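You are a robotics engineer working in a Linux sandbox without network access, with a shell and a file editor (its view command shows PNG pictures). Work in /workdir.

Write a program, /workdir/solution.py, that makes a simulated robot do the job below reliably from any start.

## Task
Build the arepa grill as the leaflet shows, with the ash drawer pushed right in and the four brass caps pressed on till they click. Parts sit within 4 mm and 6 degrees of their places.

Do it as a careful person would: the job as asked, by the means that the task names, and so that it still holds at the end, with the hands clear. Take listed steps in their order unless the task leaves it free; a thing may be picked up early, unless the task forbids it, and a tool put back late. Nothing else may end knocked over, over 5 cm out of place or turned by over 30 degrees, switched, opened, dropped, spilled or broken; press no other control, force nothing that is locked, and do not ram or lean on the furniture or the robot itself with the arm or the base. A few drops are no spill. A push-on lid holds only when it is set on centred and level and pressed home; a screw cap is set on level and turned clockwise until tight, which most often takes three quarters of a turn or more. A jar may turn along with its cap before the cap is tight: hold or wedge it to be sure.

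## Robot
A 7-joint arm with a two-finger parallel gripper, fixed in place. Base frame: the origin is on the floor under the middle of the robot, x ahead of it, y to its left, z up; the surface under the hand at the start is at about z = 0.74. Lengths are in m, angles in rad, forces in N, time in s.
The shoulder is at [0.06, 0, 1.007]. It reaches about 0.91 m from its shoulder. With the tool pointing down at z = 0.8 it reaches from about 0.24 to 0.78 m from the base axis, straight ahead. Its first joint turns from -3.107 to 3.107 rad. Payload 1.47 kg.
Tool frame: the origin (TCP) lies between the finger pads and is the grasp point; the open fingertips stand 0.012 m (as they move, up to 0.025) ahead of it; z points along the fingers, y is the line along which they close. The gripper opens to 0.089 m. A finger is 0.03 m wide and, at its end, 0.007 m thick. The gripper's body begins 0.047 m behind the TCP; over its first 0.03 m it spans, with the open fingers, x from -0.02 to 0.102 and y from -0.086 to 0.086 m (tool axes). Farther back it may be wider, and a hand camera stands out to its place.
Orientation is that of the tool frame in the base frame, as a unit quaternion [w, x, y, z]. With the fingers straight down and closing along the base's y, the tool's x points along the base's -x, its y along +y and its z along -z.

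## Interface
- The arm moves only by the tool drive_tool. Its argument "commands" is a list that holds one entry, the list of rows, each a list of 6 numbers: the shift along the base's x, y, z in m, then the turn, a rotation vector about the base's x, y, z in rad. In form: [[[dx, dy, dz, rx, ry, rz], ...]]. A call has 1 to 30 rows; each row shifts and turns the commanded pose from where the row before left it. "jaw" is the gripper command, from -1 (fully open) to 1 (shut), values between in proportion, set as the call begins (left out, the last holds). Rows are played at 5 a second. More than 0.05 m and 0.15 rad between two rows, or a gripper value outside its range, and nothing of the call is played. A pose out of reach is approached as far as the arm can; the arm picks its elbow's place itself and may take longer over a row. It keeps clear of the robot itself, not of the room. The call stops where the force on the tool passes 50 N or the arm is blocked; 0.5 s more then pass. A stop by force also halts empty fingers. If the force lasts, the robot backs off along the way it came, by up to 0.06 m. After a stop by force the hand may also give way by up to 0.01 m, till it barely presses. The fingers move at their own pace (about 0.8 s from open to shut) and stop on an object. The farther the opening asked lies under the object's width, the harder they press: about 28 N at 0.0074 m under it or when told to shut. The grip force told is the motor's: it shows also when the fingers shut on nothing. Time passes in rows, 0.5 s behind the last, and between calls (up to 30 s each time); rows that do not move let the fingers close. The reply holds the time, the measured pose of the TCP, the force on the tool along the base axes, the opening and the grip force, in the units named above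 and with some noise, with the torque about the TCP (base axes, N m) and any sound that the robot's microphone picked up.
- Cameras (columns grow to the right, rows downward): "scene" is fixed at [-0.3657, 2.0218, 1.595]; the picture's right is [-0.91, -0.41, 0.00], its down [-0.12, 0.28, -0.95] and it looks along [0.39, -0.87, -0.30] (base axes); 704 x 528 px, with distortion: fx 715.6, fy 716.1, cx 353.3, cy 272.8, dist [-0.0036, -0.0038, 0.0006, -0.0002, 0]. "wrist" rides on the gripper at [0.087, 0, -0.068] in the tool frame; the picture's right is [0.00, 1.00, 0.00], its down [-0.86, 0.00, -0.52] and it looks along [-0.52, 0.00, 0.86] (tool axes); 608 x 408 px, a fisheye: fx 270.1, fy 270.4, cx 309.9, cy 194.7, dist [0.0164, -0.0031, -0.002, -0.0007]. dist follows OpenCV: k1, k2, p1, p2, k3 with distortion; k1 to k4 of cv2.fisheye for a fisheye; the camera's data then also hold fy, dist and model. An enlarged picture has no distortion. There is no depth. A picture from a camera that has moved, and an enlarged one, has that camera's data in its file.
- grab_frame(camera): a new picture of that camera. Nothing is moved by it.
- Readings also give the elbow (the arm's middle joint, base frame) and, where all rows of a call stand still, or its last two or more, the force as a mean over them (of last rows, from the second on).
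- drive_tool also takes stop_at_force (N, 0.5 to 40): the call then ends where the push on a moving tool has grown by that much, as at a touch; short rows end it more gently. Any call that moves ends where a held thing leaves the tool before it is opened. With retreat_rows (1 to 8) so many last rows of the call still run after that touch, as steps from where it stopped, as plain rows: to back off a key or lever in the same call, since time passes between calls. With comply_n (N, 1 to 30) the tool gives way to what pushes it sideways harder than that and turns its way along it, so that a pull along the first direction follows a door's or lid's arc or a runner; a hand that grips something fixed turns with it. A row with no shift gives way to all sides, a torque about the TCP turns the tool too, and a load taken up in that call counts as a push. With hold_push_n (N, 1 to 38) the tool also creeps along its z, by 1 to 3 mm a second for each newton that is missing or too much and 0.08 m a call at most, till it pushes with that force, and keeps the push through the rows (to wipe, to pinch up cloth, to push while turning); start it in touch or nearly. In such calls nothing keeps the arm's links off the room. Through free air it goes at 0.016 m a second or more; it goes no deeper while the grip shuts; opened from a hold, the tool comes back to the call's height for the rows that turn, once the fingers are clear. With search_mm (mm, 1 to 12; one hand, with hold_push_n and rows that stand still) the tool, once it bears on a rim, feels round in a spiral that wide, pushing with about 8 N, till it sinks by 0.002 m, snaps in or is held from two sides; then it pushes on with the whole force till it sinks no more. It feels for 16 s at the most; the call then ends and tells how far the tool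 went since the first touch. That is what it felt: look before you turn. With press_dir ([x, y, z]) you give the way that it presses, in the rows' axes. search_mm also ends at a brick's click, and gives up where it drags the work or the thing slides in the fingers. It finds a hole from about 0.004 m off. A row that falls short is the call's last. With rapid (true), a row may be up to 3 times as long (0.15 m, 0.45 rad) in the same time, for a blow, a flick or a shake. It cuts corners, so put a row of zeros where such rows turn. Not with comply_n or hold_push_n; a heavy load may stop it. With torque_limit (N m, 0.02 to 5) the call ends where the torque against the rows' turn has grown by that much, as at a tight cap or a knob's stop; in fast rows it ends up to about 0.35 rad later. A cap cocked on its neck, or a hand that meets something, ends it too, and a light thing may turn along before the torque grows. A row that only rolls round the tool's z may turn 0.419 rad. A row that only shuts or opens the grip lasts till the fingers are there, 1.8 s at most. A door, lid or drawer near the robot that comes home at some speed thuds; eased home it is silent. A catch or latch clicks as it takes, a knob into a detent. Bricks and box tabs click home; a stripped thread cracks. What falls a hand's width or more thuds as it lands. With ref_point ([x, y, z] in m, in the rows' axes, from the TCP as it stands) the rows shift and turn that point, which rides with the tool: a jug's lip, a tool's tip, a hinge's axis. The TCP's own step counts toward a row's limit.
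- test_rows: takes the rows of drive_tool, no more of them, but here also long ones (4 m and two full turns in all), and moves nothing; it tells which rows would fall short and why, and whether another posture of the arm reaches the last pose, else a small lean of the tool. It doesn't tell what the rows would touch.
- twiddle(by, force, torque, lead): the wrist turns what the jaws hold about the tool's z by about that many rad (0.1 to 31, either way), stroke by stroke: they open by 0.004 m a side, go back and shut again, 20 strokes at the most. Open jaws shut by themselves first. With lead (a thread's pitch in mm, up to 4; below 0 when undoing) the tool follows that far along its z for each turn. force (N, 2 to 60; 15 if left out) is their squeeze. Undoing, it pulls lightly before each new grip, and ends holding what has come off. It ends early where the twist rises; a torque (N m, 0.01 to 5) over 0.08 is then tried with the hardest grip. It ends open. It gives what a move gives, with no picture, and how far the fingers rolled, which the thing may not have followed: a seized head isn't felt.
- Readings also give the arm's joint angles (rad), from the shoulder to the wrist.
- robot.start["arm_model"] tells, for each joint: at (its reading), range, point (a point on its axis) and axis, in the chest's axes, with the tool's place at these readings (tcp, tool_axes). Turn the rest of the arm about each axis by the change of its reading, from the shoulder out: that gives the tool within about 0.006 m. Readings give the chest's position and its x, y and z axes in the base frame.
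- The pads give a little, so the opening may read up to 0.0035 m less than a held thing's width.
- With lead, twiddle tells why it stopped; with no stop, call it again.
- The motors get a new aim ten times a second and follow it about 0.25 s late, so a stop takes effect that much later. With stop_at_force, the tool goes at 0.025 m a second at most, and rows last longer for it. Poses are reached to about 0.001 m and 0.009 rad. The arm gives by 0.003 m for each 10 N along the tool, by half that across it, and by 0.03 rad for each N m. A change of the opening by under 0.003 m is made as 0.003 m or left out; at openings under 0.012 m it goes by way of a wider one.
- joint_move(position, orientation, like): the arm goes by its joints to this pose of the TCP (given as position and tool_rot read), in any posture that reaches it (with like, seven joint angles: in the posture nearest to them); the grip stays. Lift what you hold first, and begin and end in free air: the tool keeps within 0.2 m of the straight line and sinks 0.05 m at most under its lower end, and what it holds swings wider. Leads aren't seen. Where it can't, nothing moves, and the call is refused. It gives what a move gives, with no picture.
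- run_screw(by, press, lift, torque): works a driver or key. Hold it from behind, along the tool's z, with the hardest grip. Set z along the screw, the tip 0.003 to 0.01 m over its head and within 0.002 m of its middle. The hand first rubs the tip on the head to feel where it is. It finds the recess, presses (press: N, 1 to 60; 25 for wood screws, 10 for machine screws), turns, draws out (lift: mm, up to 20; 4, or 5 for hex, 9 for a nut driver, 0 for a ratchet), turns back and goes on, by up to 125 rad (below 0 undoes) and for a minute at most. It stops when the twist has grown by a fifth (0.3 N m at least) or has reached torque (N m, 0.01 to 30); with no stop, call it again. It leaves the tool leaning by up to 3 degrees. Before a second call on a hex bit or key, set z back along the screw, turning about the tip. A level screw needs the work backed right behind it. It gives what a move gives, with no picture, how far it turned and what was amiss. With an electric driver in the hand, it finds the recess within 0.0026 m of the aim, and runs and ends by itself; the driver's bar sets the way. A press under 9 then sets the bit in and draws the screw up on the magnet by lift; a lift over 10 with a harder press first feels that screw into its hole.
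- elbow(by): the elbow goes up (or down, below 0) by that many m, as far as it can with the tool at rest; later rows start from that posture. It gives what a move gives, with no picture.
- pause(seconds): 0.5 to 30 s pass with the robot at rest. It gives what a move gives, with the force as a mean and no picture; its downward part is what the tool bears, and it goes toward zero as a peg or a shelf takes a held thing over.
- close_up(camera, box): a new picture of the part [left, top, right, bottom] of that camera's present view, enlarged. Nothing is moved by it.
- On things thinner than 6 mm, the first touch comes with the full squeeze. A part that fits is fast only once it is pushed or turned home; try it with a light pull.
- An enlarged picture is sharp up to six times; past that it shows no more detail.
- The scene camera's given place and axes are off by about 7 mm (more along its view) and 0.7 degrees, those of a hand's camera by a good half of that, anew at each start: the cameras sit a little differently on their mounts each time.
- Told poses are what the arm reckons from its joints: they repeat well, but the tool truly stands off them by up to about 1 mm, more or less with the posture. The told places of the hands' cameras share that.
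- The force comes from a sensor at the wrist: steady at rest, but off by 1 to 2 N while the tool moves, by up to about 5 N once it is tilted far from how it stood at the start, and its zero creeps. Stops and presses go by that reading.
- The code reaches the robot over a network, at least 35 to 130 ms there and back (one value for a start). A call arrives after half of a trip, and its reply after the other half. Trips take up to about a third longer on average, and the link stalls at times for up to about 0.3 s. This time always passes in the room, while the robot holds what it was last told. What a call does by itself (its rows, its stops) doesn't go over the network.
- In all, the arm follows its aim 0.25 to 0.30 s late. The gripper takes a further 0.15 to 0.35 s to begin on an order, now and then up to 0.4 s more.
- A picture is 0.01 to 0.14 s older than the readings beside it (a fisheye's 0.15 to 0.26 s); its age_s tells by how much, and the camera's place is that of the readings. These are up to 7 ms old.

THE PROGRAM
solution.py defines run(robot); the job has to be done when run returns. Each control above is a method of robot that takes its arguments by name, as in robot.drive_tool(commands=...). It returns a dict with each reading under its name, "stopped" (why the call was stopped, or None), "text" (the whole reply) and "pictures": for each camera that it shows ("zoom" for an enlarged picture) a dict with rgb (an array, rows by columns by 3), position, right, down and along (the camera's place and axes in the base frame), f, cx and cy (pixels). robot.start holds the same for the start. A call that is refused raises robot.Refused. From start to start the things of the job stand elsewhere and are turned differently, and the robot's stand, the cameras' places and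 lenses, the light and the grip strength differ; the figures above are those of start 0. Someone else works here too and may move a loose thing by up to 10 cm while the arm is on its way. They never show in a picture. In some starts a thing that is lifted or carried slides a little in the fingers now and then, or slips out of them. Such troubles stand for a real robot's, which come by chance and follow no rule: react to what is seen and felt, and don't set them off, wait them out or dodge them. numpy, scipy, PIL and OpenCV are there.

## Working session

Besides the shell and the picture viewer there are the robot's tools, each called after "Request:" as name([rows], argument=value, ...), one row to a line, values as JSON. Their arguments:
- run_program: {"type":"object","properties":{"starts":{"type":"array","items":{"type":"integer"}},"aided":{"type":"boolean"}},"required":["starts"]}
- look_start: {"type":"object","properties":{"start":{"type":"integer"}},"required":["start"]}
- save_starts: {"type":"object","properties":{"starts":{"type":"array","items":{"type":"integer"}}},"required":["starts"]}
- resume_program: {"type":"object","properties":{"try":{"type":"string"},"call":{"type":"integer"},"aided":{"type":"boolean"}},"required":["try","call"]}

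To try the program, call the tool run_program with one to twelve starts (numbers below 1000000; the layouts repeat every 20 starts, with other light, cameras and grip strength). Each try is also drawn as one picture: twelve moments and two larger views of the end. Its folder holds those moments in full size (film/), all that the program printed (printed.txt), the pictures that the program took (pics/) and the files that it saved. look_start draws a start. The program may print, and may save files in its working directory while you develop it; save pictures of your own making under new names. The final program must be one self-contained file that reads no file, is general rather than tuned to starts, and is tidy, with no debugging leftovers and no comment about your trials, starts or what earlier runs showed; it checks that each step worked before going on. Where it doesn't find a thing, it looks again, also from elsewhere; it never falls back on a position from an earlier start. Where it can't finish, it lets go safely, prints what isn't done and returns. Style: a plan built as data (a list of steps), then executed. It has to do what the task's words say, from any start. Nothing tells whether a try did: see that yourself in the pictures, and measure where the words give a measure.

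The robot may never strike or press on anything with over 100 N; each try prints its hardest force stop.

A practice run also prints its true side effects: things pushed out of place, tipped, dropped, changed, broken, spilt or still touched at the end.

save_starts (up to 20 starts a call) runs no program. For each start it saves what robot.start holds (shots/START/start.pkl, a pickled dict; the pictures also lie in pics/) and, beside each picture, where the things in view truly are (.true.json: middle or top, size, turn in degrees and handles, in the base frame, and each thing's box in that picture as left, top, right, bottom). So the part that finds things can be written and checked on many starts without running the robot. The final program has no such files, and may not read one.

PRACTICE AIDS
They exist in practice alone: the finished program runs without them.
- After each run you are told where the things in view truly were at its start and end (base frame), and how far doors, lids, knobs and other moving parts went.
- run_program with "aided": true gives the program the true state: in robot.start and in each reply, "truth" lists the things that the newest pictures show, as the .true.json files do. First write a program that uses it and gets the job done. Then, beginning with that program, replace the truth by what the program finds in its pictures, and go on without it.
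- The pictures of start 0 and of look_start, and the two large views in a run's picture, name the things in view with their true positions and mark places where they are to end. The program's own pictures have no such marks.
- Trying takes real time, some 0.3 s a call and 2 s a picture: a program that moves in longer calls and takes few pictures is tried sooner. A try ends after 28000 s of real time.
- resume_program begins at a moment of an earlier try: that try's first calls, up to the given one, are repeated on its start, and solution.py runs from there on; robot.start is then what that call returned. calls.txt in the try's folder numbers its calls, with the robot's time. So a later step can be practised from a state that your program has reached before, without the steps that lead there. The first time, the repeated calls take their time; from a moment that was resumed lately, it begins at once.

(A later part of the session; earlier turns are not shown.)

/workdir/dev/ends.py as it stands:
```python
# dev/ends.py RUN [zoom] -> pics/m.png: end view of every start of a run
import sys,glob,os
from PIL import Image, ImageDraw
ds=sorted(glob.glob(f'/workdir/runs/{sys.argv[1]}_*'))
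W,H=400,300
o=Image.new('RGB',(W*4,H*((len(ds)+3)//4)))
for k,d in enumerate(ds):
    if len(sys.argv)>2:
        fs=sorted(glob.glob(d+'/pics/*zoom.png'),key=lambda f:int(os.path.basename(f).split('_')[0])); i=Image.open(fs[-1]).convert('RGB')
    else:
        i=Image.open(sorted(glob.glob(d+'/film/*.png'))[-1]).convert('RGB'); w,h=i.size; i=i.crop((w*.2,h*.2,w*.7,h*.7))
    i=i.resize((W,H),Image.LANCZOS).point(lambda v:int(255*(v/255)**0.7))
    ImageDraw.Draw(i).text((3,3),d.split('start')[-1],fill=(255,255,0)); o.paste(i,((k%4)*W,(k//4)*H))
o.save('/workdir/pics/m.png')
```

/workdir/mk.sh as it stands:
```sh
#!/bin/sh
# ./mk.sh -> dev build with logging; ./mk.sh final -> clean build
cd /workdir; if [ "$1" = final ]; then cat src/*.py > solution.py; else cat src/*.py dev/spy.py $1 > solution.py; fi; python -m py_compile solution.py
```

Request:
run_program(starts=[312,313,314,315,316,317,318,319,332,333,335,338])

```text
start 312: the program ran to its end; ended at 1110 s after 553 calls; force stops 0; side effects: none; picture: runs/036_start312/film.png
truly, at the start (base frame, m): grill base middle [0.531, -0.077, 0.757], turned -135.0 degrees; grooved corner post middle [0.385, 0.29, 0.813], turned -90.0 degrees; grooved corner post middle [0.385, 0.236, 0.813], turned -90.0 degrees; grooved corner post middle [0.385, 0.182, 0.813], turned -90.0 degrees; grooved corner post middle [0.385, 0.128, 0.813], turned -90.0 degrees; notched side panel middle [0.639, 0.215, 0.797], turned -90.0 degrees; ledged end panel middle [0.534, 0.215, 0.797], turned -90.0 degrees; notched side panel middle [0.589, 0.215, 0.797], turned -90.0 degrees; ledged end panel middle [0.481, 0.215, 0.797], turned -90.0 degrees; ash drawer middle [0.674, -0.531, 0.749], turned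 55.0 degrees; charcoal grate middle [0.565, -0.315, 0.762], turned 0.0 degrees; grill bar middle [0.349, -0.468, 0.765], turned 0.0 degrees; grill bar middle [0.377, -0.468, 0.765], turned 0.0 degrees; grill bar middle [0.403, -0.468, 0.765], turned 0.0 degrees; grill bar middle [0.431, -0.468, 0.765], turned 0.0 degrees; grill bar middle [0.459, -0.468, 0.765], turned 0.0 degrees
truly, at the end (base frame, m): grill base middle [0.547, -0.088, 0.757], turned -73.0 degrees; grooved corner post middle [0.511, -0.209, 0.816], turned -73.0 degrees; grooved corner post middle [0.45, -0.009, 0.815], turned -73.0 degrees; grooved corner post middle [0.646, -0.168, 0.816], turned -73.0 degrees; grooved corner post middle [0.584, 0.033, 0.816], turned -73.0 degrees; notched side panel middle [0.48, -0.109, 0.821], turned 107.0 degrees; ledged end panel middle [0.578, -0.189, 0.821], turned -162.0 degrees; notched side panel middle [0.615, -0.067, 0.821], turned 107.0 degrees; ledged end panel middle [0.517, 0.013, 0.821], turned -163.0 degrees; ash drawer middle [0.532, -0.093, 0.761], turned -73.0 degrees; charcoal grate middle [0.549, -0.088, 0.828], turned 107.0 degrees; grill bar middle [0.526, -0.017, 0.863], turned 107.0 degrees; grill bar middle [0.535, -0.045, 0.863], turned 107.0 degrees; grill bar middle [0.544, -0.073, 0.863], turned 107.0 degrees; grill bar middle [0.553, -0.102, 0.863], turned 107.0 degrees; grill bar middle [0.562, -0.131, 0.863], turned 107.0 degrees
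post 4 of 4: the part slipped out
drawer 1 of 1: the part slipped out

start 313: the program ran to its end; ended at 1088 s after 552 calls; force stops 0; side effects: none; picture: runs/036_start313/film.png
truly, at the start (base frame, m): grill base middle [0.66, -0.035, 0.757], turned 167.0 degrees; grooved corner post middle [0.535, 0.34, 0.813], turned -90.0 degrees; grooved corner post middle [0.535, 0.286, 0.813], turned -90.0 degrees; grooved corner post middle [0.535, 0.232, 0.813], turned -90.0 degrees; grooved corner post middle [0.535, 0.178, 0.813], turned -90.0 degrees; notched side panel middle [0.789, 0.265, 0.797], turned -90.0 degrees; ledged end panel middle [0.684, 0.265, 0.797], turned -90.0 degrees; notched side panel middle [0.739, 0.265, 0.797], turned -90.0 degrees; ledged end panel middle [0.631, 0.265, 0.797], turned -90.0 degrees; ash drawer middle [0.777, -0.49, 0.749], turned 123.0 degrees; charcoal grate middle [0.727, -0.242, 0.762], turned -1.0 degrees; grill bar middle [0.499, -0.418, 0.765], turned 0.0 degrees; grill bar middle [0.527, -0.418, 0.765], turned 0.0 degrees; grill bar middle [0.553, -0.418, 0.765], turned 0.0 degrees; grill bar middle [0.581, -0.418, 0.765], turned 0.0 degrees; grill bar middle [0.609, -0.418, 0.765], turned 0.0 degrees
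truly, at the end (base frame, m): grill base middle [0.577, -0.028, 0.757], turned -71.0 degrees; grooved corner post middle [0.546, -0.15, 0.816], turned -71.0 degrees; grooved corner post middle [0.477, 0.048, 0.815], turned -71.0 degrees; grooved corner post middle [0.679, -0.104, 0.816], turned -71.0 degrees; grooved corner post middle [0.61, 0.094, 0.816], turned -71.0 degrees; notched side panel middle [0.511, -0.051, 0.821], turned -71.0 degrees; ledged end panel middle [0.613, -0.127, 0.821], turned -160.0 degrees; notched side panel middle [0.644, -0.005, 0.821], turned 109.0 degrees; ledged end panel middle [0.543, 0.072, 0.821], turned -161.0 degrees; ash drawer middle [0.562, -0.033, 0.761], turned -71.0 degrees; charcoal grate middle [0.579, -0.027, 0.828], turned 109.0 degrees; grill bar middle [0.554, 0.043, 0.863], turned 109.0 degrees; grill bar middle [0.564, 0.015, 0.863], turned 109.0 degrees; grill bar middle [0.573, -0.014, 0.863], turned 109.0 degrees; grill bar middle [0.583, -0.042, 0.863], turned 109.0 degrees; grill bar middle [0.593, -0.07, 0.863], turned 109.0 degrees

start 314: the program ran to its end; ended at 759 s after 354 calls; force stops 1, the hardest at 57 N; side effects: none; picture: runs/036_start314/film.png
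truly, at the start (base frame, m): grill base middle [0.53, -0.059, 0.757], turned -89.0 degrees; grooved corner post middle [0.385, 0.29, 0.813], turned -90.0 degrees; grooved corner post middle [0.385, 0.236, 0.813], turned -90.0 degrees; grooved corner post middle [0.385, 0.182, 0.813], turned -90.0 degrees; grooved corner post middle [0.385, 0.128, 0.813], turned -90.0 degrees; notched side panel middle [0.639, 0.215, 0.797], turned -90.0 degrees; ledged end panel middle [0.534, 0.215, 0.797], turned -90.0 degrees; notched side panel middle [0.589, 0.215, 0.797], turned -90.0 degrees; ledged end panel middle [0.481, 0.215, 0.797], turned -90.0 degrees; ash drawer middle [0.757, -0.491, 0.749], turned -21.0 degrees; charcoal grate middle [0.571, -0.301, 0.762], turned 7.0 degrees; grill bar middle [0.349, -0.468, 0.765], turned 0.0 degrees; grill bar middle [0.377, -0.468, 0.765], turned 0.0 degrees; grill bar middle [0.403, -0.468, 0.765], turned 0.0 degrees; grill bar middle [0.431, -0.468, 0.765], turned 0.0 degrees; grill bar middle [0.459, -0.468, 0.765], turned 0.0 degrees
truly, at the end (base frame, m): grill base middle [0.578, -0.081, 0.757], turned -76.0 degrees; grooved corner post middle [0.536, -0.199, 0.815], turned -76.0 degrees; grooved corner post middle [0.485, 0.004, 0.815], turned -76.0 degrees; grooved corner post middle [0.671, -0.166, 0.815], turned -76.0 degrees; grooved corner post middle [0.621, 0.038, 0.815], turned -76.0 degrees; notched side panel middle [0.646, -0.065, 0.821], turned 104.0 degrees; ledged end panel middle [0.533, 0.215, 0.797], turned -90.0 degrees; notched side panel middle [0.445, -0.106, 0.75], turned -163.0 degrees; ledged end panel middle [0.481, 0.215, 0.797], turned -90.0 degrees; ash drawer middle [0.757, -0.491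, 0.749], turned -21.0 degrees; charcoal grate middle [0.571, -0.301, 0.762], turned 7.0 degrees; grill bar middle [0.349, -0.468, 0.765], turned 0.0 degrees; grill bar middle [0.377, -0.468, 0.765], turned 0.0 degrees; grill bar middle [0.403, -0.468, 0.765], turned 0.0 degrees; grill bar middle [0.431, -0.468, 0.765], turned 0.0 degrees; grill bar middle [0.459, -0.468, 0.765], turned 0.0 degrees
base: the fingers did not close on the part
side panel 1 of 2: the part slipped out
side panel 2 of 2: the side panel is not seen in the fingers
side panel 2 of 2: the side panel is not seen in the fingers
side panel 2 of 2: the part slipped out
side panel 2 of 2: the side panel is not seen in the fingers
side panel 2 of 2: the side panel is not seen in the fingers
side panel 2 of 2: the side panel is not seen in the fingers
Not done: side panel 2 of 2, end panel 1 of 2, end panel 2 of 2, clearing the drawer's lane, drawer 1 of 1, grate 1 of 1, bar 1 of 6, bar 2 of 6, bar 3 of 6, bar 4 of 6, bar 5 of 6, bar 6 of 6, cap 1 of 4, cap 2 of 4, cap 3 of 4, cap 4 of 4, withdrawing

start 315: the program ran to its end; ended at 1122 s after 577 calls; force stops 0; side effects: none; picture: runs/036_start315/film.png
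truly, at the start (base frame, m): grill base middle [0.688, 0.083, 0.757], turned -167.0 degrees; grooved corner post middle [0.535, 0.44, 0.813], turned -90.0 degrees; grooved corner post middle [0.535, 0.386, 0.813], turned -90.0 degrees; grooved corner post middle [0.535, 0.332, 0.813], turned -90.0 degrees; grooved corner post middle [0.535, 0.278, 0.813], turned -90.0 degrees; notched side panel middle [0.789, 0.365, 0.797], turned -90.0 degrees; ledged end panel middle [0.684, 0.365, 0.797], turned -90.0 degrees; notched side panel middle [0.739, 0.365, 0.797], turned -90.0 degrees; ledged end panel middle [0.631, 0.365, 0.797], turned -90.0 degrees; ash drawer middle [0.808, -0.439, 0.749], turned 167.0 degrees; charcoal grate middle [0.735, -0.137, 0.762], turned 14.0 degrees; grill bar middle [0.499, -0.318, 0.765], turned 0.0 degrees; grill bar middle [0.527, -0.318, 0.765], turned 0.0 degrees; grill bar middle [0.553, -0.318, 0.765], turned 0.0 degrees; grill bar middle [0.581, -0.318, 0.765], turned 0.0 degrees; grill bar middle [0.609, -0.318, 0.765], turned 0.0 degrees
truly, at the end (base frame, m): grill base middle [0.574, 0.062, 0.757], turned -107.0 degrees; grooved corner post middle [0.476, -0.017, 0.815], turned -107.0 degrees; grooved corner post middle [0.539, 0.183, 0.815], turned -107.0 degrees; grooved corner post middle [0.609, -0.059, 0.815], turned -107.0 degrees; grooved corner post middle [0.672, 0.141, 0.815], turned -107.0 degrees; notched side panel middle [0.507, 0.083, 0.821], turned -107.0 degrees; ledged end panel middle [0.543, -0.038, 0.821], turned 163.0 degrees; notched side panel middle [0.641, 0.041, 0.821], turned -107.0 degrees; ledged end panel middle [0.606, 0.162, 0.821], turned 163.0 degrees; ash drawer middle [0.559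, 0.067, 0.761], turned -107.0 degrees; charcoal grate middle [0.575, 0.061, 0.828], turned 73.0 degrees; grill bar middle [0.598, 0.133, 0.863], turned 73.0 degrees; grill bar middle [0.589, 0.104, 0.863], turned 73.0 degrees; grill bar middle [0.58, 0.075, 0.863], turned 73.0 degrees; grill bar middle [0.569, 0.047, 0.863], turned 73.0 degrees; grill bar middle [0.562, 0.019, 0.863], turned 73.0 degrees
side panel 2 of 2: the part slipped out

start 316: the program ran to its end; ended at 1246 s after 623 calls; force stops 0; side effects: none; picture: runs/036_start316/film.png
truly, at the start (base frame, m): grill base middle [0.519, 0.028, 0.757], turned 5.0 degrees; grooved corner post middle [0.385, 0.34, 0.813], turned -90.0 degrees; grooved corner post middle [0.385, 0.286, 0.813], turned -90.0 degrees; grooved corner post middle [0.385, 0.232, 0.813], turned -90.0 degrees; grooved corner post middle [0.385, 0.178, 0.813], turned -90.0 degrees; notched side panel middle [0.639, 0.265, 0.797], turned -90.0 degrees; ledged end panel middle [0.534, 0.265, 0.797], turned -90.0 degrees; notched side panel middle [0.589, 0.265, 0.797], turned -90.0 degrees; ledged end panel middle [0.481, 0.265, 0.797], turned -90.0 degrees; ash drawer middle [0.712, -0.455, 0.749], turned 82.0 degrees; charcoal grate middle [0.572, -0.181, 0.762], turned 22.0 degrees; grill bar middle [0.349, -0.418, 0.765], turned 0.0 degrees; grill bar middle [0.377, -0.418, 0.765], turned 0.0 degrees; grill bar middle [0.403, -0.418, 0.765], turned 0.0 degrees; grill bar middle [0.431, -0.418, 0.765], turned 0.0 degrees; grill bar middle [0.459, -0.418, 0.765], turned 0.0 degrees
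truly, at the end (base frame, m): grill base middle [0.489, -0.005, 0.757], turned -26.0 degrees; grooved corner post middle [0.553, -0.114, 0.815], turned 154.0 degrees; grooved corner post middle [0.364, -0.022, 0.815], turned -116.0 degrees; grooved corner post middle [0.615, 0.012, 0.815], turned -116.0 degrees; grooved corner post middle [0.426, 0.104, 0.815], turned -116.0 degrees; notched side panel middle [0.459, -0.069, 0.821], turned 154.0 degrees; ledged end panel middle [0.584, -0.05, 0.821], turned -116.0 degrees; notched side panel middle [0.521, 0.058, 0.821], turned 154.0 degrees; ledged end panel middle [0.396, 0.041, 0.821], turned -116.0 degrees; ash drawer middle [0.483, -0.02, 0.761], turned -26.0 degrees; charcoal grate middle [0.49, -0.005, 0.828], turned 154.0 degrees; grill bar middle [0.422, 0.027, 0.863], turned 154.0 degrees; grill bar middle [0.449, 0.014, 0.863], turned 154.0 degrees; grill bar middle [0.476, 0.001, 0.863], turned 154.0 degrees; grill bar middle [0.503, -0.013, 0.863], turned 154.0 degrees; grill bar middle [0.53, -0.025, 0.863], turned 154.0 degrees
base: the cap was not where it had been

start 317: the program ran to its end; ended at 1130 s after 558 calls; force stops 0; side effects: none; picture: runs/036_start317/film.png
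truly, at the start (base frame, m): grill base middle [0.591, 0.014, 0.757], turned -19.0 degrees; grooved corner post middle [0.435, 0.34, 0.813], turned -90.0 degrees; grooved corner post middle [0.435, 0.286, 0.813], turned -90.0 degrees; grooved corner post middle [0.435, 0.232, 0.813], turned -90.0 degrees; grooved corner post middle [0.435, 0.178, 0.813], turned -90.0 degrees; notched side panel middle [0.689, 0.265, 0.797], turned -90.0 degrees; ledged end panel middle [0.584, 0.265, 0.797], turned -90.0 degrees; notched side panel middle [0.639, 0.265, 0.797], turned -90.0 degrees; ledged end panel middle [0.531, 0.265, 0.797], turned -90.0 degrees; ash drawer middle [0.69, -0.388, 0.749], turned -80.0 degrees; charcoal grate middle [0.635, -0.193, 0.762], turned 1.0 degrees; grill bar middle [0.399, -0.418, 0.765], turned 0.0 degrees; grill bar middle [0.427, -0.418, 0.765], turned 0.0 degrees; grill bar middle [0.453, -0.418, 0.765], turned 0.0 degrees; grill bar middle [0.481, -0.418, 0.765], turned 0.0 degrees; grill bar middle [0.509, -0.418, 0.765], turned 0.0 degrees
truly, at the end (base frame, m): grill base middle [0.568, -0.011, 0.757], turned -28.0 degrees; grooved corner post middle [0.627, -0.123, 0.816], turned -118.0 degrees; grooved corner post middle [0.442, -0.023, 0.815], turned -118.0 degrees; grooved corner post middle [0.694, 0.001, 0.815], turned -118.0 degrees; grooved corner post middle [0.509, 0.101, 0.816], turned -118.0 degrees; notched side panel middle [0.535, -0.073, 0.821], turned 152.0 degrees; ledged end panel middle [0.66, -0.061, 0.821], turned -118.0 degrees; notched side panel middle [0.602, 0.051, 0.821], turned 151.0 degrees; ledged end panel middle [0.476, 0.039, 0.821], turned -118.0 degrees; ash drawer middle [0.56,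 -0.025, 0.761], turned -28.0 degrees; charcoal grate middle [0.567, -0.011, 0.828], turned 151.0 degrees; grill bar middle [0.504, 0.025, 0.863], turned 152.0 degrees; grill bar middle [0.528, 0.01, 0.863], turned 152.0 degrees; grill bar middle [0.555, -0.004, 0.863], turned 152.0 degrees; grill bar middle [0.582, -0.018, 0.863], turned 152.0 degrees; grill bar middle [0.608, -0.032, 0.863], turned 152.0 degrees
grate 1 of 1: the base is not where it was

start 318: the program ran to its end; ended at 1151 s after 565 calls; force stops 0; side effects: none; picture: runs/036_start318/film.png
truly, at the start (base frame, m): grill base middle [0.704, -0.039, 0.757], turned 106.0 degrees; grooved corner post middle [0.535, 0.34, 0.813], turned -90.0 degrees; grooved corner post middle [0.535, 0.286, 0.813], turned -90.0 degrees; grooved corner post middle [0.535, 0.232, 0.813], turned -90.0 degrees; grooved corner post middle [0.535, 0.178, 0.813], turned -90.0 degrees; notched side panel middle [0.789, 0.265, 0.797], turned -90.0 degrees; ledged end panel middle [0.684, 0.265, 0.797], turned -90.0 degrees; notched side panel middle [0.739, 0.265, 0.797], turned -90.0 degrees; ledged end panel middle [0.631, 0.265, 0.797], turned -90.0 degrees; ash drawer middle [0.808, -0.428, 0.749], turned -97.0 degrees; charcoal grate middle [0.699, -0.258, 0.762], turned -1.0 degrees; grill bar middle [0.499, -0.418, 0.765], turned 0.0 degrees; grill bar middle [0.527, -0.418, 0.765], turned 0.0 degrees; grill bar middle [0.553, -0.418, 0.765], turned 0.0 degrees; grill bar middle [0.581, -0.418, 0.765], turned 0.0 degrees; grill bar middle [0.609, -0.418, 0.765], turned 0.0 degrees
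truly, at the end (base frame, m): grill base middle [0.582, -0.032, 0.757], turned -70.0 degrees; grooved corner post middle [0.553, -0.155, 0.815], turned -70.0 degrees; grooved corner post middle [0.48, 0.042, 0.815], turned -70.0 degrees; grooved corner post middle [0.685, -0.106, 0.816], turned -70.0 degrees; grooved corner post middle [0.611, 0.091, 0.816], turned -70.0 degrees; notched side panel middle [0.516, -0.056, 0.821], turned -70.0 degrees; ledged end panel middle [0.619, -0.13, 0.821], turned -159.0 degrees; notched side panel middle [0.648, -0.008, 0.821], turned 110.0 degrees; ledged end panel middle [0.546, 0.067, 0.821], turned -160.0 degrees; ash drawer middle [0.567, -0.038, 0.761], turned -70.0 degrees; charcoal grate middle [0.582, -0.031, 0.828], turned 111.0 degrees; grill bar middle [0.557, 0.039, 0.863], turned 110.0 degrees; grill bar middle [0.567, 0.01, 0.863], turned 110.0 degrees; grill bar middle [0.577, -0.018, 0.863], turned 110.0 degrees; grill bar middle [0.587, -0.046, 0.863], turned 110.0 degrees; grill bar middle [0.598, -0.074, 0.863], turned 110.0 degrees
bar 3 of 6: the part slipped out
cap 3 of 4: the fingers did not close on the part

start 319: the program ran to its end; ended at 1035 s after 507 calls; force stops 0; side effects: none; picture: runs/036_start319/film.png
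truly, at the start (base frame, m): grill base middle [0.492, 0.022, 0.757], turned -71.0 degrees; grooved corner post middle [0.435, 0.39, 0.813], turned -90.0 degrees; grooved corner post middle [0.435, 0.336, 0.813], turned -90.0 degrees; grooved corner post middle [0.435, 0.282, 0.813], turned -90.0 degrees; grooved corner post middle [0.435, 0.228, 0.813], turned -90.0 degrees; notched side panel middle [0.689, 0.315, 0.797], turned -90.0 degrees; ledged end panel middle [0.584, 0.315, 0.797], turned -90.0 degrees; notched side panel middle [0.639, 0.315, 0.797], turned -90.0 degrees; ledged end panel middle [0.531, 0.315, 0.797], turned -90.0 degrees; ash drawer middle [0.773, -0.402, 0.749], turned 79.0 degrees; charcoal grate middle [0.605, -0.201, 0.762], turned 0.0 degrees; grill bar middle [0.399, -0.368, 0.765], turned 0.0 degrees; grill bar middle [0.427, -0.368, 0.765], turned 0.0 degrees; grill bar middle [0.453, -0.368, 0.765], turned 0.0 degrees; grill bar middle [0.481, -0.368, 0.765], turned 0.0 degrees; grill bar middle [0.509, -0.368, 0.765], turned 0.0 degrees
truly, at the end (base frame, m): grill base middle [0.53, 0.013, 0.757], turned -53.0 degrees; grooved corner post middle [0.536, -0.113, 0.815], turned 127.0 degrees; grooved corner post middle [0.411, 0.056, 0.815], turned -54.0 degrees; grooved corner post middle [0.649, -0.029, 0.816], turned -53.0 degrees; grooved corner post middle [0.524, 0.14, 0.816], turned -53.0 degrees; notched side panel middle [0.474, -0.029, 0.821], turned 126.0 degrees; ledged end panel middle [0.593, -0.071, 0.821], turned -143.0 degrees; notched side panel middle [0.587, 0.055, 0.821], turned 126.0 degrees; ledged end panel middle [0.468, 0.098, 0.821], turned -143.0 degrees; ash drawer middle [0.517, 0.003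, 0.761], turned -53.0 degrees; charcoal grate middle [0.531, 0.013, 0.828], turned 126.0 degrees; grill bar middle [0.487, 0.074, 0.863], turned 127.0 degrees; grill bar middle [0.505, 0.05, 0.863], turned 126.0 degrees; grill bar middle [0.522, 0.026, 0.863], turned 127.0 degrees; grill bar middle [0.541, 0.002, 0.863], turned 127.0 degrees; grill bar middle [0.558, -0.022, 0.863], turned 127.0 degrees

start 332: the program ran to its end; ended at 1185 s after 572 calls; force stops 0; side effects: none; picture: runs/036_start332/film.png
truly, at the start (base frame, m): grill base middle [0.531, -0.077, 0.757], turned -135.0 degrees; grooved corner post middle [0.385, 0.29, 0.813], turned -90.0 degrees; grooved corner post middle [0.385, 0.236, 0.813], turned -90.0 degrees; grooved corner post middle [0.385, 0.182, 0.813], turned -90.0 degrees; grooved corner post middle [0.385, 0.128, 0.813], turned -90.0 degrees; notched side panel middle [0.639, 0.215, 0.797], turned -90.0 degrees; ledged end panel middle [0.534, 0.215, 0.797], turned -90.0 degrees; notched side panel middle [0.589, 0.215, 0.797], turned -90.0 degrees; ledged end panel middle [0.481, 0.215, 0.797], turned -90.0 degrees; ash drawer middle [0.674, -0.531, 0.749], turned 55.0 degrees; charcoal grate middle [0.565, -0.315, 0.762], turned 0.0 degrees; grill bar middle [0.349, -0.468, 0.765], turned 0.0 degrees; grill bar middle [0.377, -0.468, 0.765], turned 0.0 degrees; grill bar middle [0.403, -0.468, 0.765], turned 0.0 degrees; grill bar middle [0.431, -0.468, 0.765], turned 0.0 degrees; grill bar middle [0.459, -0.468, 0.765], turned 0.0 degrees
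truly, at the end (base frame, m): grill base middle [0.567, -0.084, 0.757], turned -77.0 degrees; grooved corner post middle [0.523, -0.203, 0.816], turned -77.0 degrees; grooved corner post middle [0.475, 0.002, 0.815], turned -77.0 degrees; grooved corner post middle [0.659, -0.171, 0.816], turned -77.0 degrees; grooved corner post middle [0.611, 0.034, 0.816], turned -77.0 degrees; notched side panel middle [0.498, -0.1, 0.821], turned 103.0 degrees; ledged end panel middle [0.592, -0.187, 0.821], turned -167.0 degrees; notched side panel middle [0.636, -0.068, 0.821], turned 103.0 degrees; ledged end panel middle [0.544, 0.018, 0.821], turned -167.0 degrees; ash drawer middle [0.551, -0.087, 0.761], turned -77.0 degrees; charcoal grate middle [0.569, -0.084, 0.828], turned 103.0 degrees; grill bar middle [0.551, -0.011, 0.863], turned 103.0 degrees; grill bar middle [0.557, -0.04, 0.863], turned 103.0 degrees; grill bar middle [0.564, -0.07, 0.863], turned 103.0 degrees; grill bar middle [0.571, -0.099, 0.863], turned 103.0 degrees; grill bar middle [0.578, -0.128, 0.863], turned 103.0 degrees
end panel 2 of 2: the part slipped out
drawer 1 of 1: the part slipped out
bar 1 of 6: the part slipped out

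start 333: the program ran to its end; ended at 1124 s after 537 calls; force stops 0; side effects: none; picture: runs/036_start333/film.png
truly, at the start (base frame, m): grill base middle [0.66, -0.035, 0.757], turned 167.0 degrees; grooved corner post middle [0.535, 0.34, 0.813], turned -90.0 degrees; grooved corner post middle [0.535, 0.286, 0.813], turned -90.0 degrees; grooved corner post middle [0.535, 0.232, 0.813], turned -90.0 degrees; grooved corner post middle [0.535, 0.178, 0.813], turned -90.0 degrees; notched side panel middle [0.789, 0.265, 0.797], turned -90.0 degrees; ledged end panel middle [0.684, 0.265, 0.797], turned -90.0 degrees; notched side panel middle [0.739, 0.265, 0.797], turned -90.0 degrees; ledged end panel middle [0.631, 0.265, 0.797], turned -90.0 degrees; ash drawer middle [0.777, -0.49, 0.749], turned 123.0 degrees; charcoal grate middle [0.727, -0.242, 0.762], turned -1.0 degrees; grill bar middle [0.499, -0.418, 0.765], turned 0.0 degrees; grill bar middle [0.527, -0.418, 0.765], turned 0.0 degrees; grill bar middle [0.553, -0.418, 0.765], turned 0.0 degrees; grill bar middle [0.581, -0.418, 0.765], turned 0.0 degrees; grill bar middle [0.609, -0.418, 0.765], turned 0.0 degrees
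truly, at the end (base frame, m): grill base middle [0.593, -0.027, 0.757], turned -70.0 degrees; grooved corner post middle [0.563, -0.15, 0.816], turned -70.0 degrees; grooved corner post middle [0.492, 0.048, 0.815], turned -71.0 degrees; grooved corner post middle [0.695, -0.102, 0.815], turned -70.0 degrees; grooved corner post middle [0.624, 0.096, 0.816], turned -70.0 degrees; notched side panel middle [0.527, -0.051, 0.821], turned -70.0 degrees; ledged end panel middle [0.629, -0.126, 0.821], turned -160.0 degrees; notched side panel middle [0.66, -0.004, 0.821], turned 110.0 degrees; ledged end panel middle [0.558, 0.072, 0.821], turned -160.0 degrees; ash drawer middle [0.578, -0.033, 0.761], turned -70.0 degrees; charcoal grate middle [0.594, -0.028, 0.828], turned 109.0 degrees; grill bar middle [0.569, 0.043, 0.863], turned 110.0 degrees; grill bar middle [0.578, 0.015, 0.863], turned 110.0 degrees; grill bar middle [0.589, -0.013, 0.863], turned 109.0 degrees; grill bar middle [0.599, -0.042, 0.863], turned 110.0 degrees; grill bar middle [0.609, -0.07, 0.863], turned 110.0 degrees

start 335: the program ran to its end; ended at 1064 s after 525 calls; force stops 0; side effects: none; picture: runs/036_start335/film.png
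truly, at the start (base frame, m): grill base middle [0.688, 0.083, 0.757], turned -167.0 degrees; grooved corner post middle [0.535, 0.44, 0.813], turned -90.0 degrees; grooved corner post middle [0.535, 0.386, 0.813], turned -90.0 degrees; grooved corner post middle [0.535, 0.332, 0.813], turned -90.0 degrees; grooved corner post middle [0.535, 0.278, 0.813], turned -90.0 degrees; notched side panel middle [0.789, 0.365, 0.797], turned -90.0 degrees; ledged end panel middle [0.684, 0.365, 0.797], turned -90.0 degrees; notched side panel middle [0.739, 0.365, 0.797], turned -90.0 degrees; ledged end panel middle [0.631, 0.365, 0.797], turned -90.0 degrees; ash drawer middle [0.808, -0.439, 0.749], turned 167.0 degrees; charcoal grate middle [0.735, -0.137, 0.762], turned 14.0 degrees; grill bar middle [0.499, -0.318, 0.765], turned 0.0 degrees; grill bar middle [0.527, -0.318, 0.765], turned 0.0 degrees; grill bar middle [0.553, -0.318, 0.765], turned 0.0 degrees; grill bar middle [0.581, -0.318, 0.765], turned 0.0 degrees; grill bar middle [0.609, -0.318, 0.765], turned 0.0 degrees
truly, at the end (base frame, m): grill base middle [0.573, 0.075, 0.757], turned -109.0 degrees; grooved corner post middle [0.472, -0.001, 0.816], turned -109.0 degrees; grooved corner post middle [0.541, 0.197, 0.815], turned -109.0 degrees; grooved corner post middle [0.605, -0.047, 0.816], turned -109.0 degrees; grooved corner post middle [0.674, 0.151, 0.816], turned -109.0 degrees; notched side panel middle [0.506, 0.098, 0.821], turned 71.0 degrees; ledged end panel middle [0.539, -0.024, 0.821], turned 161.0 degrees; notched side panel middle [0.64, 0.052, 0.821], turned -109.0 degrees; ledged end panel middle [0.608, 0.174, 0.821], turned 161.0 degrees; ash drawer middle [0.558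, 0.08, 0.761], turned -109.0 degrees; charcoal grate middle [0.574, 0.075, 0.828], turned 71.0 degrees; grill bar middle [0.599, 0.146, 0.863], turned 71.0 degrees; grill bar middle [0.589, 0.117, 0.863], turned 71.0 degrees; grill bar middle [0.579, 0.089, 0.863], turned 71.0 degrees; grill bar middle [0.569, 0.061, 0.863], turned 71.0 degrees; grill bar middle [0.559, 0.032, 0.863], turned 71.0 degrees
base: the part slipped out

start 338: the program ran to its end; ended at 1046 s after 547 calls; force stops 0; side effects: none; picture: runs/036_start338/film.png
truly, at the start (base frame, m): grill base middle [0.704, -0.039, 0.757], turned 106.0 degrees; grooved corner post middle [0.535, 0.34, 0.813], turned -90.0 degrees; grooved corner post middle [0.535, 0.286, 0.813], turned -90.0 degrees; grooved corner post middle [0.535, 0.232, 0.813], turned -90.0 degrees; grooved corner post middle [0.535, 0.178, 0.813], turned -90.0 degrees; notched side panel middle [0.789, 0.265, 0.797], turned -90.0 degrees; ledged end panel middle [0.684, 0.265, 0.797], turned -90.0 degrees; notched side panel middle [0.739, 0.265, 0.797], turned -90.0 degrees; ledged end panel middle [0.631, 0.265, 0.797], turned -90.0 degrees; ash drawer middle [0.808, -0.428, 0.749], turned -97.0 degrees; charcoal grate middle [0.699, -0.258, 0.762], turned -1.0 degrees; grill bar middle [0.499, -0.418, 0.765], turned 0.0 degrees; grill bar middle [0.527, -0.418, 0.765], turned 0.0 degrees; grill bar middle [0.553, -0.418, 0.765], turned 0.0 degrees; grill bar middle [0.581, -0.418, 0.765], turned 0.0 degrees; grill bar middle [0.609, -0.418, 0.765], turned 0.0 degrees
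truly, at the end (base frame, m): grill base middle [0.579, -0.032, 0.757], turned -71.0 degrees; grooved corner post middle [0.547, -0.154, 0.815], turned -71.0 degrees; grooved corner post middle [0.479, 0.044, 0.815], turned -72.0 degrees; grooved corner post middle [0.679, -0.109, 0.815], turned -71.0 degrees; grooved corner post middle [0.611, 0.09, 0.815], turned -71.0 degrees; notched side panel middle [0.513, -0.056, 0.821], turned -71.0 degrees; ledged end panel middle [0.614, -0.131, 0.821], turned -161.0 degrees; notched side panel middle [0.646, -0.01, 0.821], turned 109.0 degrees; ledged end panel middle [0.546, 0.067, 0.821], turned -161.0 degrees; ash drawer middle [0.564, -0.037, 0.761], turned -71.0 degrees; charcoal grate middle [0.581, -0.032, 0.828], turned 109.0 degrees; grill bar middle [0.555, 0.039, 0.863], turned 109.0 degrees; grill bar middle [0.566, 0.01, 0.863], turned 109.0 degrees; grill bar middle [0.575, -0.018, 0.863], turned 109.0 degrees; grill bar middle [0.585, -0.046, 0.863], turned 109.0 degrees; grill bar middle [0.594, -0.075, 0.863], turned 109.0 degrees
```

```bash
cd /workdir && python dev/ends.py 036 zoom && cp pics/m.png pics/e36.png; sed -n '190,360p' runs/036_start314/calls.txt | awk '{printf "%s:%s:%s ", $1,$2,substr($4,1,5)}'; echo; ls runs/036_start314/pics | grep png | tail -70 | tr '\n' ' '; cat mont.py
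```

```text
190:375.2:drive 191:376.6:drive 192:378.6:drive 193:378.7:close 194:382.0:drive 195:382.1:close 196:383.6:drive 197:384.8:drive 198:386.0:drive 199:389.0:drive 200:390.4:drive 201:392.3:drive 202:399.0:drive 203:400.6:drive 204:400.7:close 205:402.1:drive 206:403.3:drive 207:404.5:drive 208:408.6:drive 209:409.8:drive 210:411.9:drive 211:411.9:close 212:413.4:drive 213:417.7:drive 214:417.8:close 215:419.6:drive 216:420.8:drive 217:422.0:drive 218:425.0:drive 219:426.4:drive 220:428.2:drive 221:430.6:drive 222:431.8:drive 223:433.7:drive 224:435.3:joint 225:436.6:drive 226:440.2:drive 227:440.3:grab_ 228:442.8:drive 229:442.8:grab_ 230:445.3:drive 231:445.4:grab_ 232:457.0:drive 233:457.0:close 234:459.5:drive 235:459.6:close 236:462.3:drive 237:462.4:close 238:472.8:drive 239:477.7:drive 240:477.8:close 241:479.5:drive 242:480.7:drive 243:481.9:drive 244:484.9:drive 245:486.4:drive 246:488.2:drive 247:494.9:drive 248:497.7:drive 249:497.8:close 250:500.8:drive 251:502.0:drive 252:503.2:drive 253:505.2:drive 254:508.0:drive 255:513.1:drive 256:514.4:drive 257:516.4:drive 258:518.0:drive 259:519.2:drive 260:520.5:drive 261:520.5:close 262:529.6:drive 263:536.9:drive 264:538.1:drive 265:539.4:drive 266:542.4:drive 267:544.8:drive 268:547.5:drive 269:549.5:drive 270:551.2:drive 271:556.8:drive 272:557.0:grab_ 273:559.5:drive 274:559.6:grab_ 275:562.1:drive 276:562.2:grab_ 277:571.8:drive 278:571.9:close 279:574.4:drive 280:574.5:close 281:577.0:drive 282:577.1:close 283:588.3:drive 284:592.8:drive 285:594.0:drive 286:595.2:drive 287:596.4:drive 288:599.4:drive 289:604.6:drive 290:606.6:drive 291:608.3:drive 292:612.6:drive 293:612.6:grab_ 294:615.1:drive 295:615.2:grab_ 296:617.7:drive 297:617.8:grab_ 298:627.7:drive 299:627.7:close 300:630.2:drive 301:630.3:close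 302:632.8:drive 303:632.8:close 304:637.3:drive 305:642.6:drive 306:642.7:close 307:644.4:drive 308:645.6:drive 309:646.8:drive 310:649.8:drive 311:650.8:drive 312:652.2:drive 313:657.9:drive 314:657.9:close 315:664.9:drive 316:665.0:close 317:668.6:drive 318:668.6:close 319:675.2:drive 320:676.4:drive 321:677.6:drive 322:680.9:drive 323:681.0:grab_ 324:683.5:drive 325:683.5:grab_ 326:686.0:drive 327:686.1:grab_ 328:696.8:drive 329:696.9:close 330:699.3:drive 331:699.4:close 332:701.9:drive 333:702.0:close 334:707.6:drive 335:715.3:drive 336:716.1:drive 337:716.2:close 338:717.9:drive 339:719.1:drive 340:720.3:drive 341:723.3:drive 342:724.5:drive 343:725.7:drive 344:731.4:drive 345:731.4:close 346:740.2:drive 347:741.5:drive 348:741.6:close 349:745.1:drive 350:745.2:close 351:753.5:drive 352:755.0:drive 353:756.3:drive 354:758.8:drive 
092_zoom.png 093_zoom.png 097_zoom.png 110_zoom.png 113_zoom.png 127_zoom.png 128_zoom.png 129_zoom.png 130_zoom.png 131_zoom.png 132_zoom.png 135_zoom.png 138_zoom.png 152_zoom.png 156_zoom.png 171_zoom.png 172_zoom.png 173_zoom.png 174_zoom.png 175_zoom.png 176_zoom.png 178_zoom.png 181_zoom.png 187_zoom.png 194_zoom.png 196_zoom.png 203_zoom.png 209_zoom.png 211_zoom.png 220_zoom.png 228_zoom.png 230_zoom.png 240_zoom.png 247_zoom.png 250_zoom.png 264_wrist.png 266_wrist.png 269_wrist.png 271_zoom.png 273_zoom.png 275_zoom.png 279_zoom.png 288_zoom.png 301_zoom.png 313_wrist.png 316_wrist.png 318_wrist.png 320_zoom.png 322_zoom.png 324_zoom.png 336_wrist.png 338_wrist.png 340_wrist.png 343_zoom.png 345_zoom.png 347_zoom.png 350_zoom.png 358_zoom.png 361_zoom.png 363_zoom.png 368_wrist.png 370_wrist.png 372_wrist.png 374_zoom.png 376_zoom.png 379_zoom.png 383_zoom.png 391_zoom.png 395_zoom.png 397_zoom.png import sys,glob
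from PIL import Image, ImageDraw
# usage: mont.py cols size files...
cols=int(sys.argv[1]); sz=int(sys.argv[2]); fs=sys.argv[3:]
ims=[Image.open(f).convert('RGB') for f in fs]
ims=[i.resize((sz,int(sz*i.height/i.width)),Image.LANCZOS) for i in ims]
h=max(i.height for i in ims); rows=(len(ims)+cols-1)//cols
o=Image.new('RGB',(sz*cols,h*rows))
for k,(i,f) in enumerate(zip(ims,fs)):
    i=i.point(lambda v:int(255*(v/255)**0.7))
    ImageDraw.Draw(i).text((3,3),f.split('/')[-1],fill=(255,255,0)); o.paste(i,((k%cols)*sz,(k//cols)*h))
o.save('pics/m.png')
```

View /workdir/pics/e36.png

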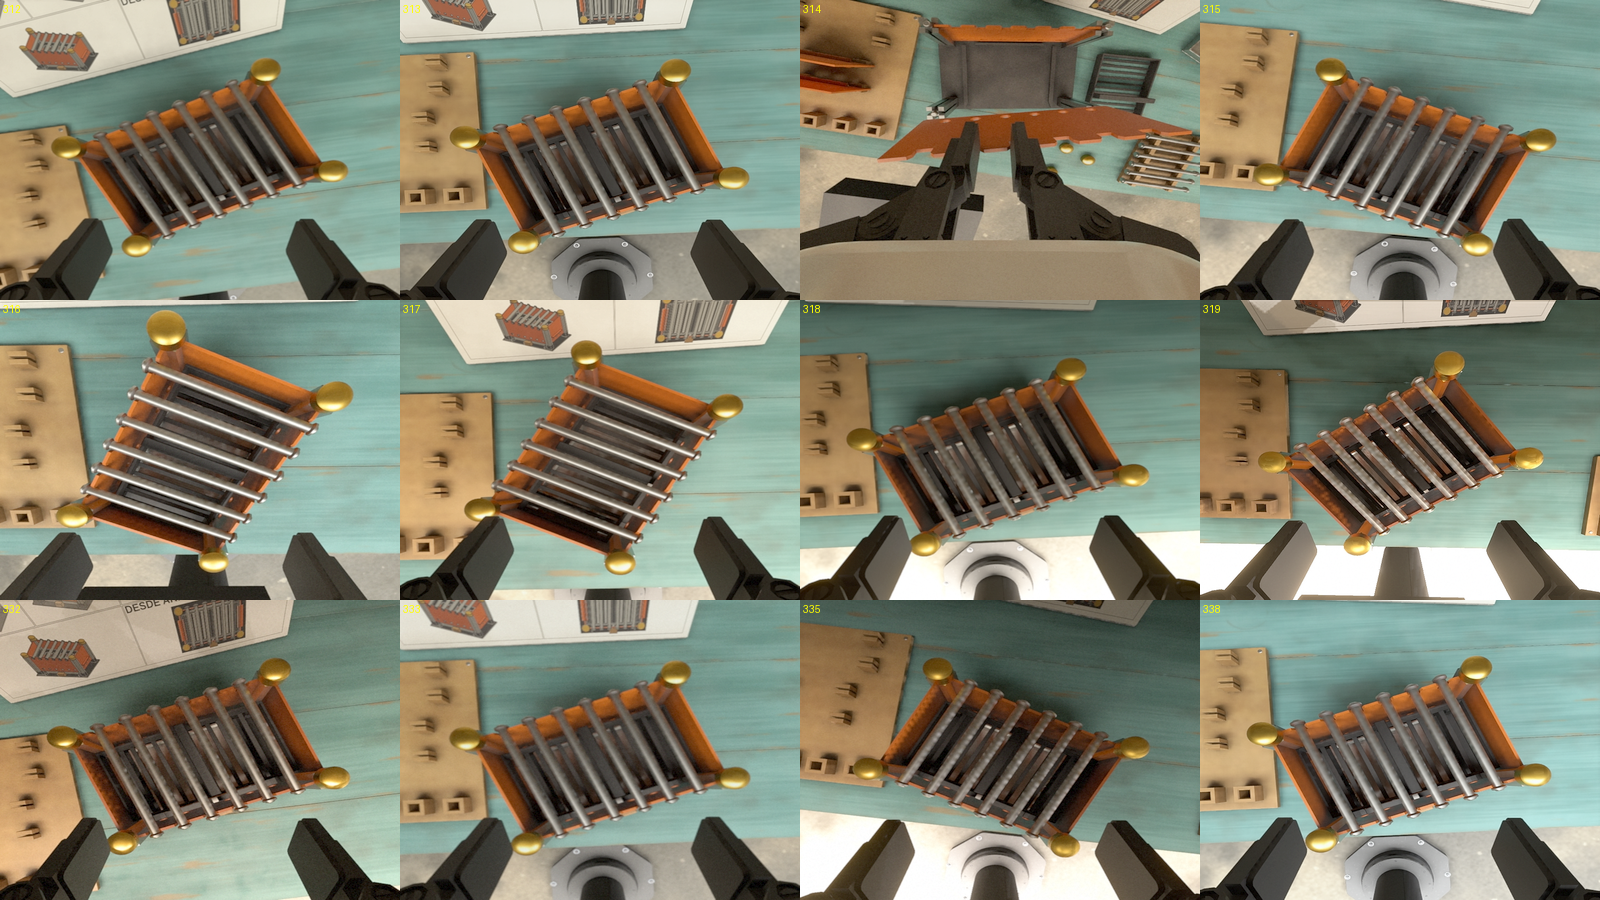

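View /workdir/runs/036_start314/film.png

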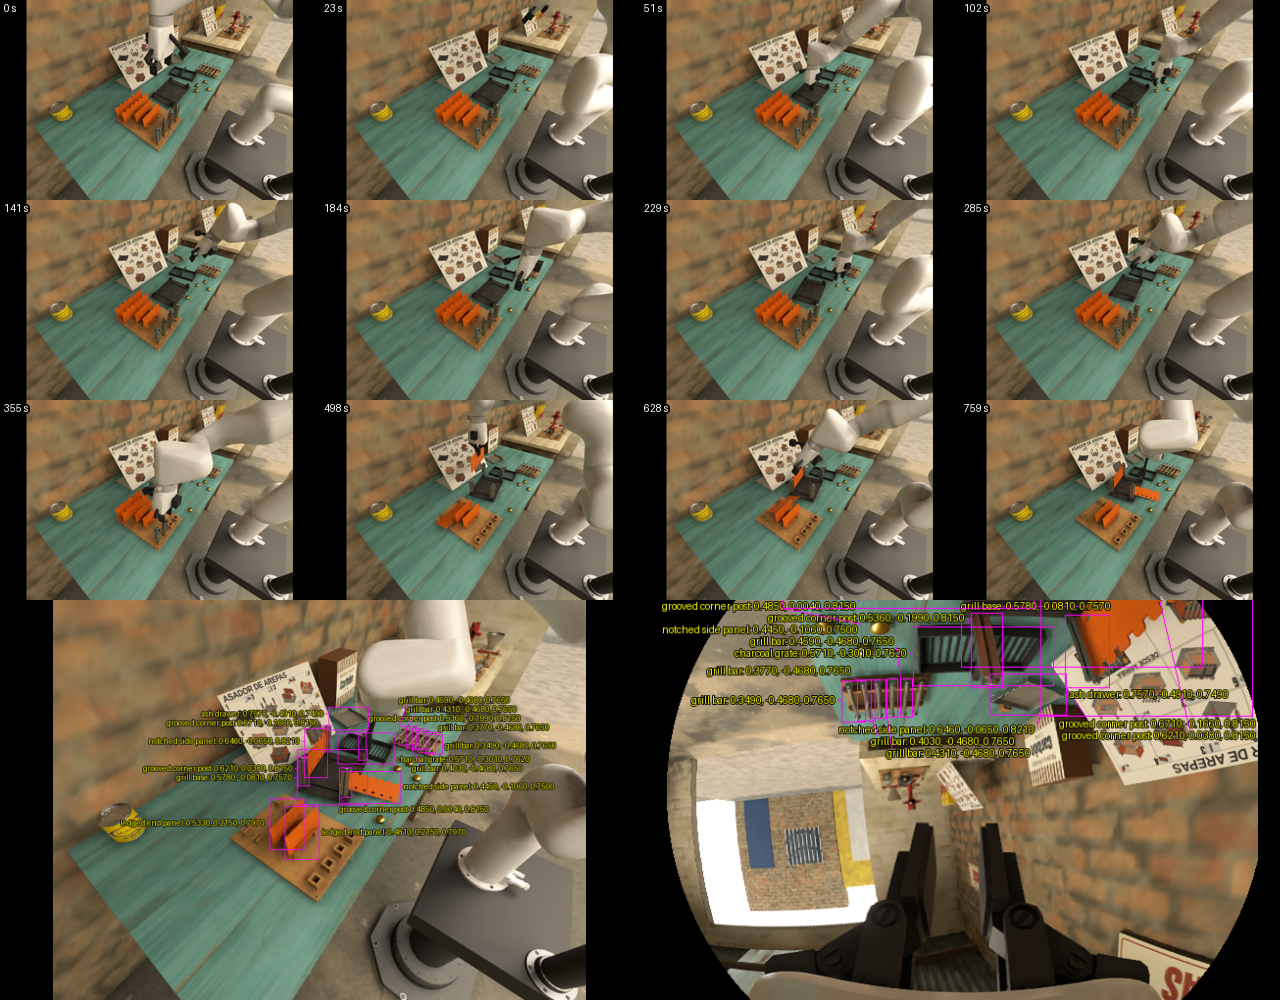

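```bash
cd /workdir/runs/036_start314/pics && cd /workdir && P=runs/036_start314/pics; python mont.py 5 320 $P/250_zoom.png $P/271_zoom.png $P/273_zoom.png $P/279_zoom.png $P/288_zoom.png $P/301_zoom.png $P/313_wrist.png $P/320_zoom.png $P/322_zoom.png $P/338_wrist.png $P/343_zoom.png $P/350_zoom.png $P/358_zoom.png $P/361_zoom.png $P/363_zoom.png $P/374_zoom.png $P/383_zoom.png $P/391_zoom.png $P/395_zoom.png $P/397_zoom.png; cat $P/395_zoom.json | head -c 700; cat dev/resume.py | head -50
```

```text
{"position": [0.5657, -0.047, 1.1205], "right": [0.2308, -0.972, 0.0433], "down": [-0.9569, -0.2187, 0.1908], "along": [-0.176, -0.0854, -0.9807], "f": 294.7, "cx": 305.9, "cy": 210.6, "age_s": 0.18}# python dev/resume.py RUN CALL -> solution.py that carries on from that state
import sys,base64,zlib,os,pickle
raw=open(f'/workdir/runs/{sys.argv[1]}/state_{int(sys.argv[2]):04d}.pkl','rb').read()
open('/tmp/res.py','w').write(f'''
import base64 as _b64,zlib as _zl
_D=_pk.loads(_zl.decompress(_b64.b64decode({base64.b64encode(zlib.compress(raw))!r})))
_init0=Builder.__init__
def _init(self,robot):
    if 'wrist' not in robot.start.get('pictures',{{}}): robot.start=dict(robot.start,pictures=robot.grab_frame(camera='wrist')['pictures'])
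    _init0(self,robot); sc=self.scene; sc.height=_D['height']; self.arm.mount_error=_D['err']
    sc.to_edge=_D['edge'].astype(float); sc.to_clutter=_D['clutter'].astype(float)
    sc.things=[Thing(n,P) for n,P,c in _D['things']]
    for t,(n,P,c) in zip(sc.things,_D['things']):
        if isinstance(c,int): t.hand_over(sc.things[c])
    self.base=sc.named('base')[0]; self.fitted=[sc.things[i] for i in _D['fitted']]; _S['calls']+={int(sys.argv[2])}
    self.arm.look()
    if _D.get('part') and sc.things[_D['part']] not in self.fitted:
        self.part=sc.things[_D['part']]; self.astray=True; self.taken_from=self.part.pose; self.held_by=KINDS[self.part.name].grips[0]
Builder.__init__=_init
PLAN=PLAN[_D['step']:{sys.argv[3] if len(sys.argv)>3 else ''}]
''')
os.system('/workdir/mk.sh /tmp/res.py')
```

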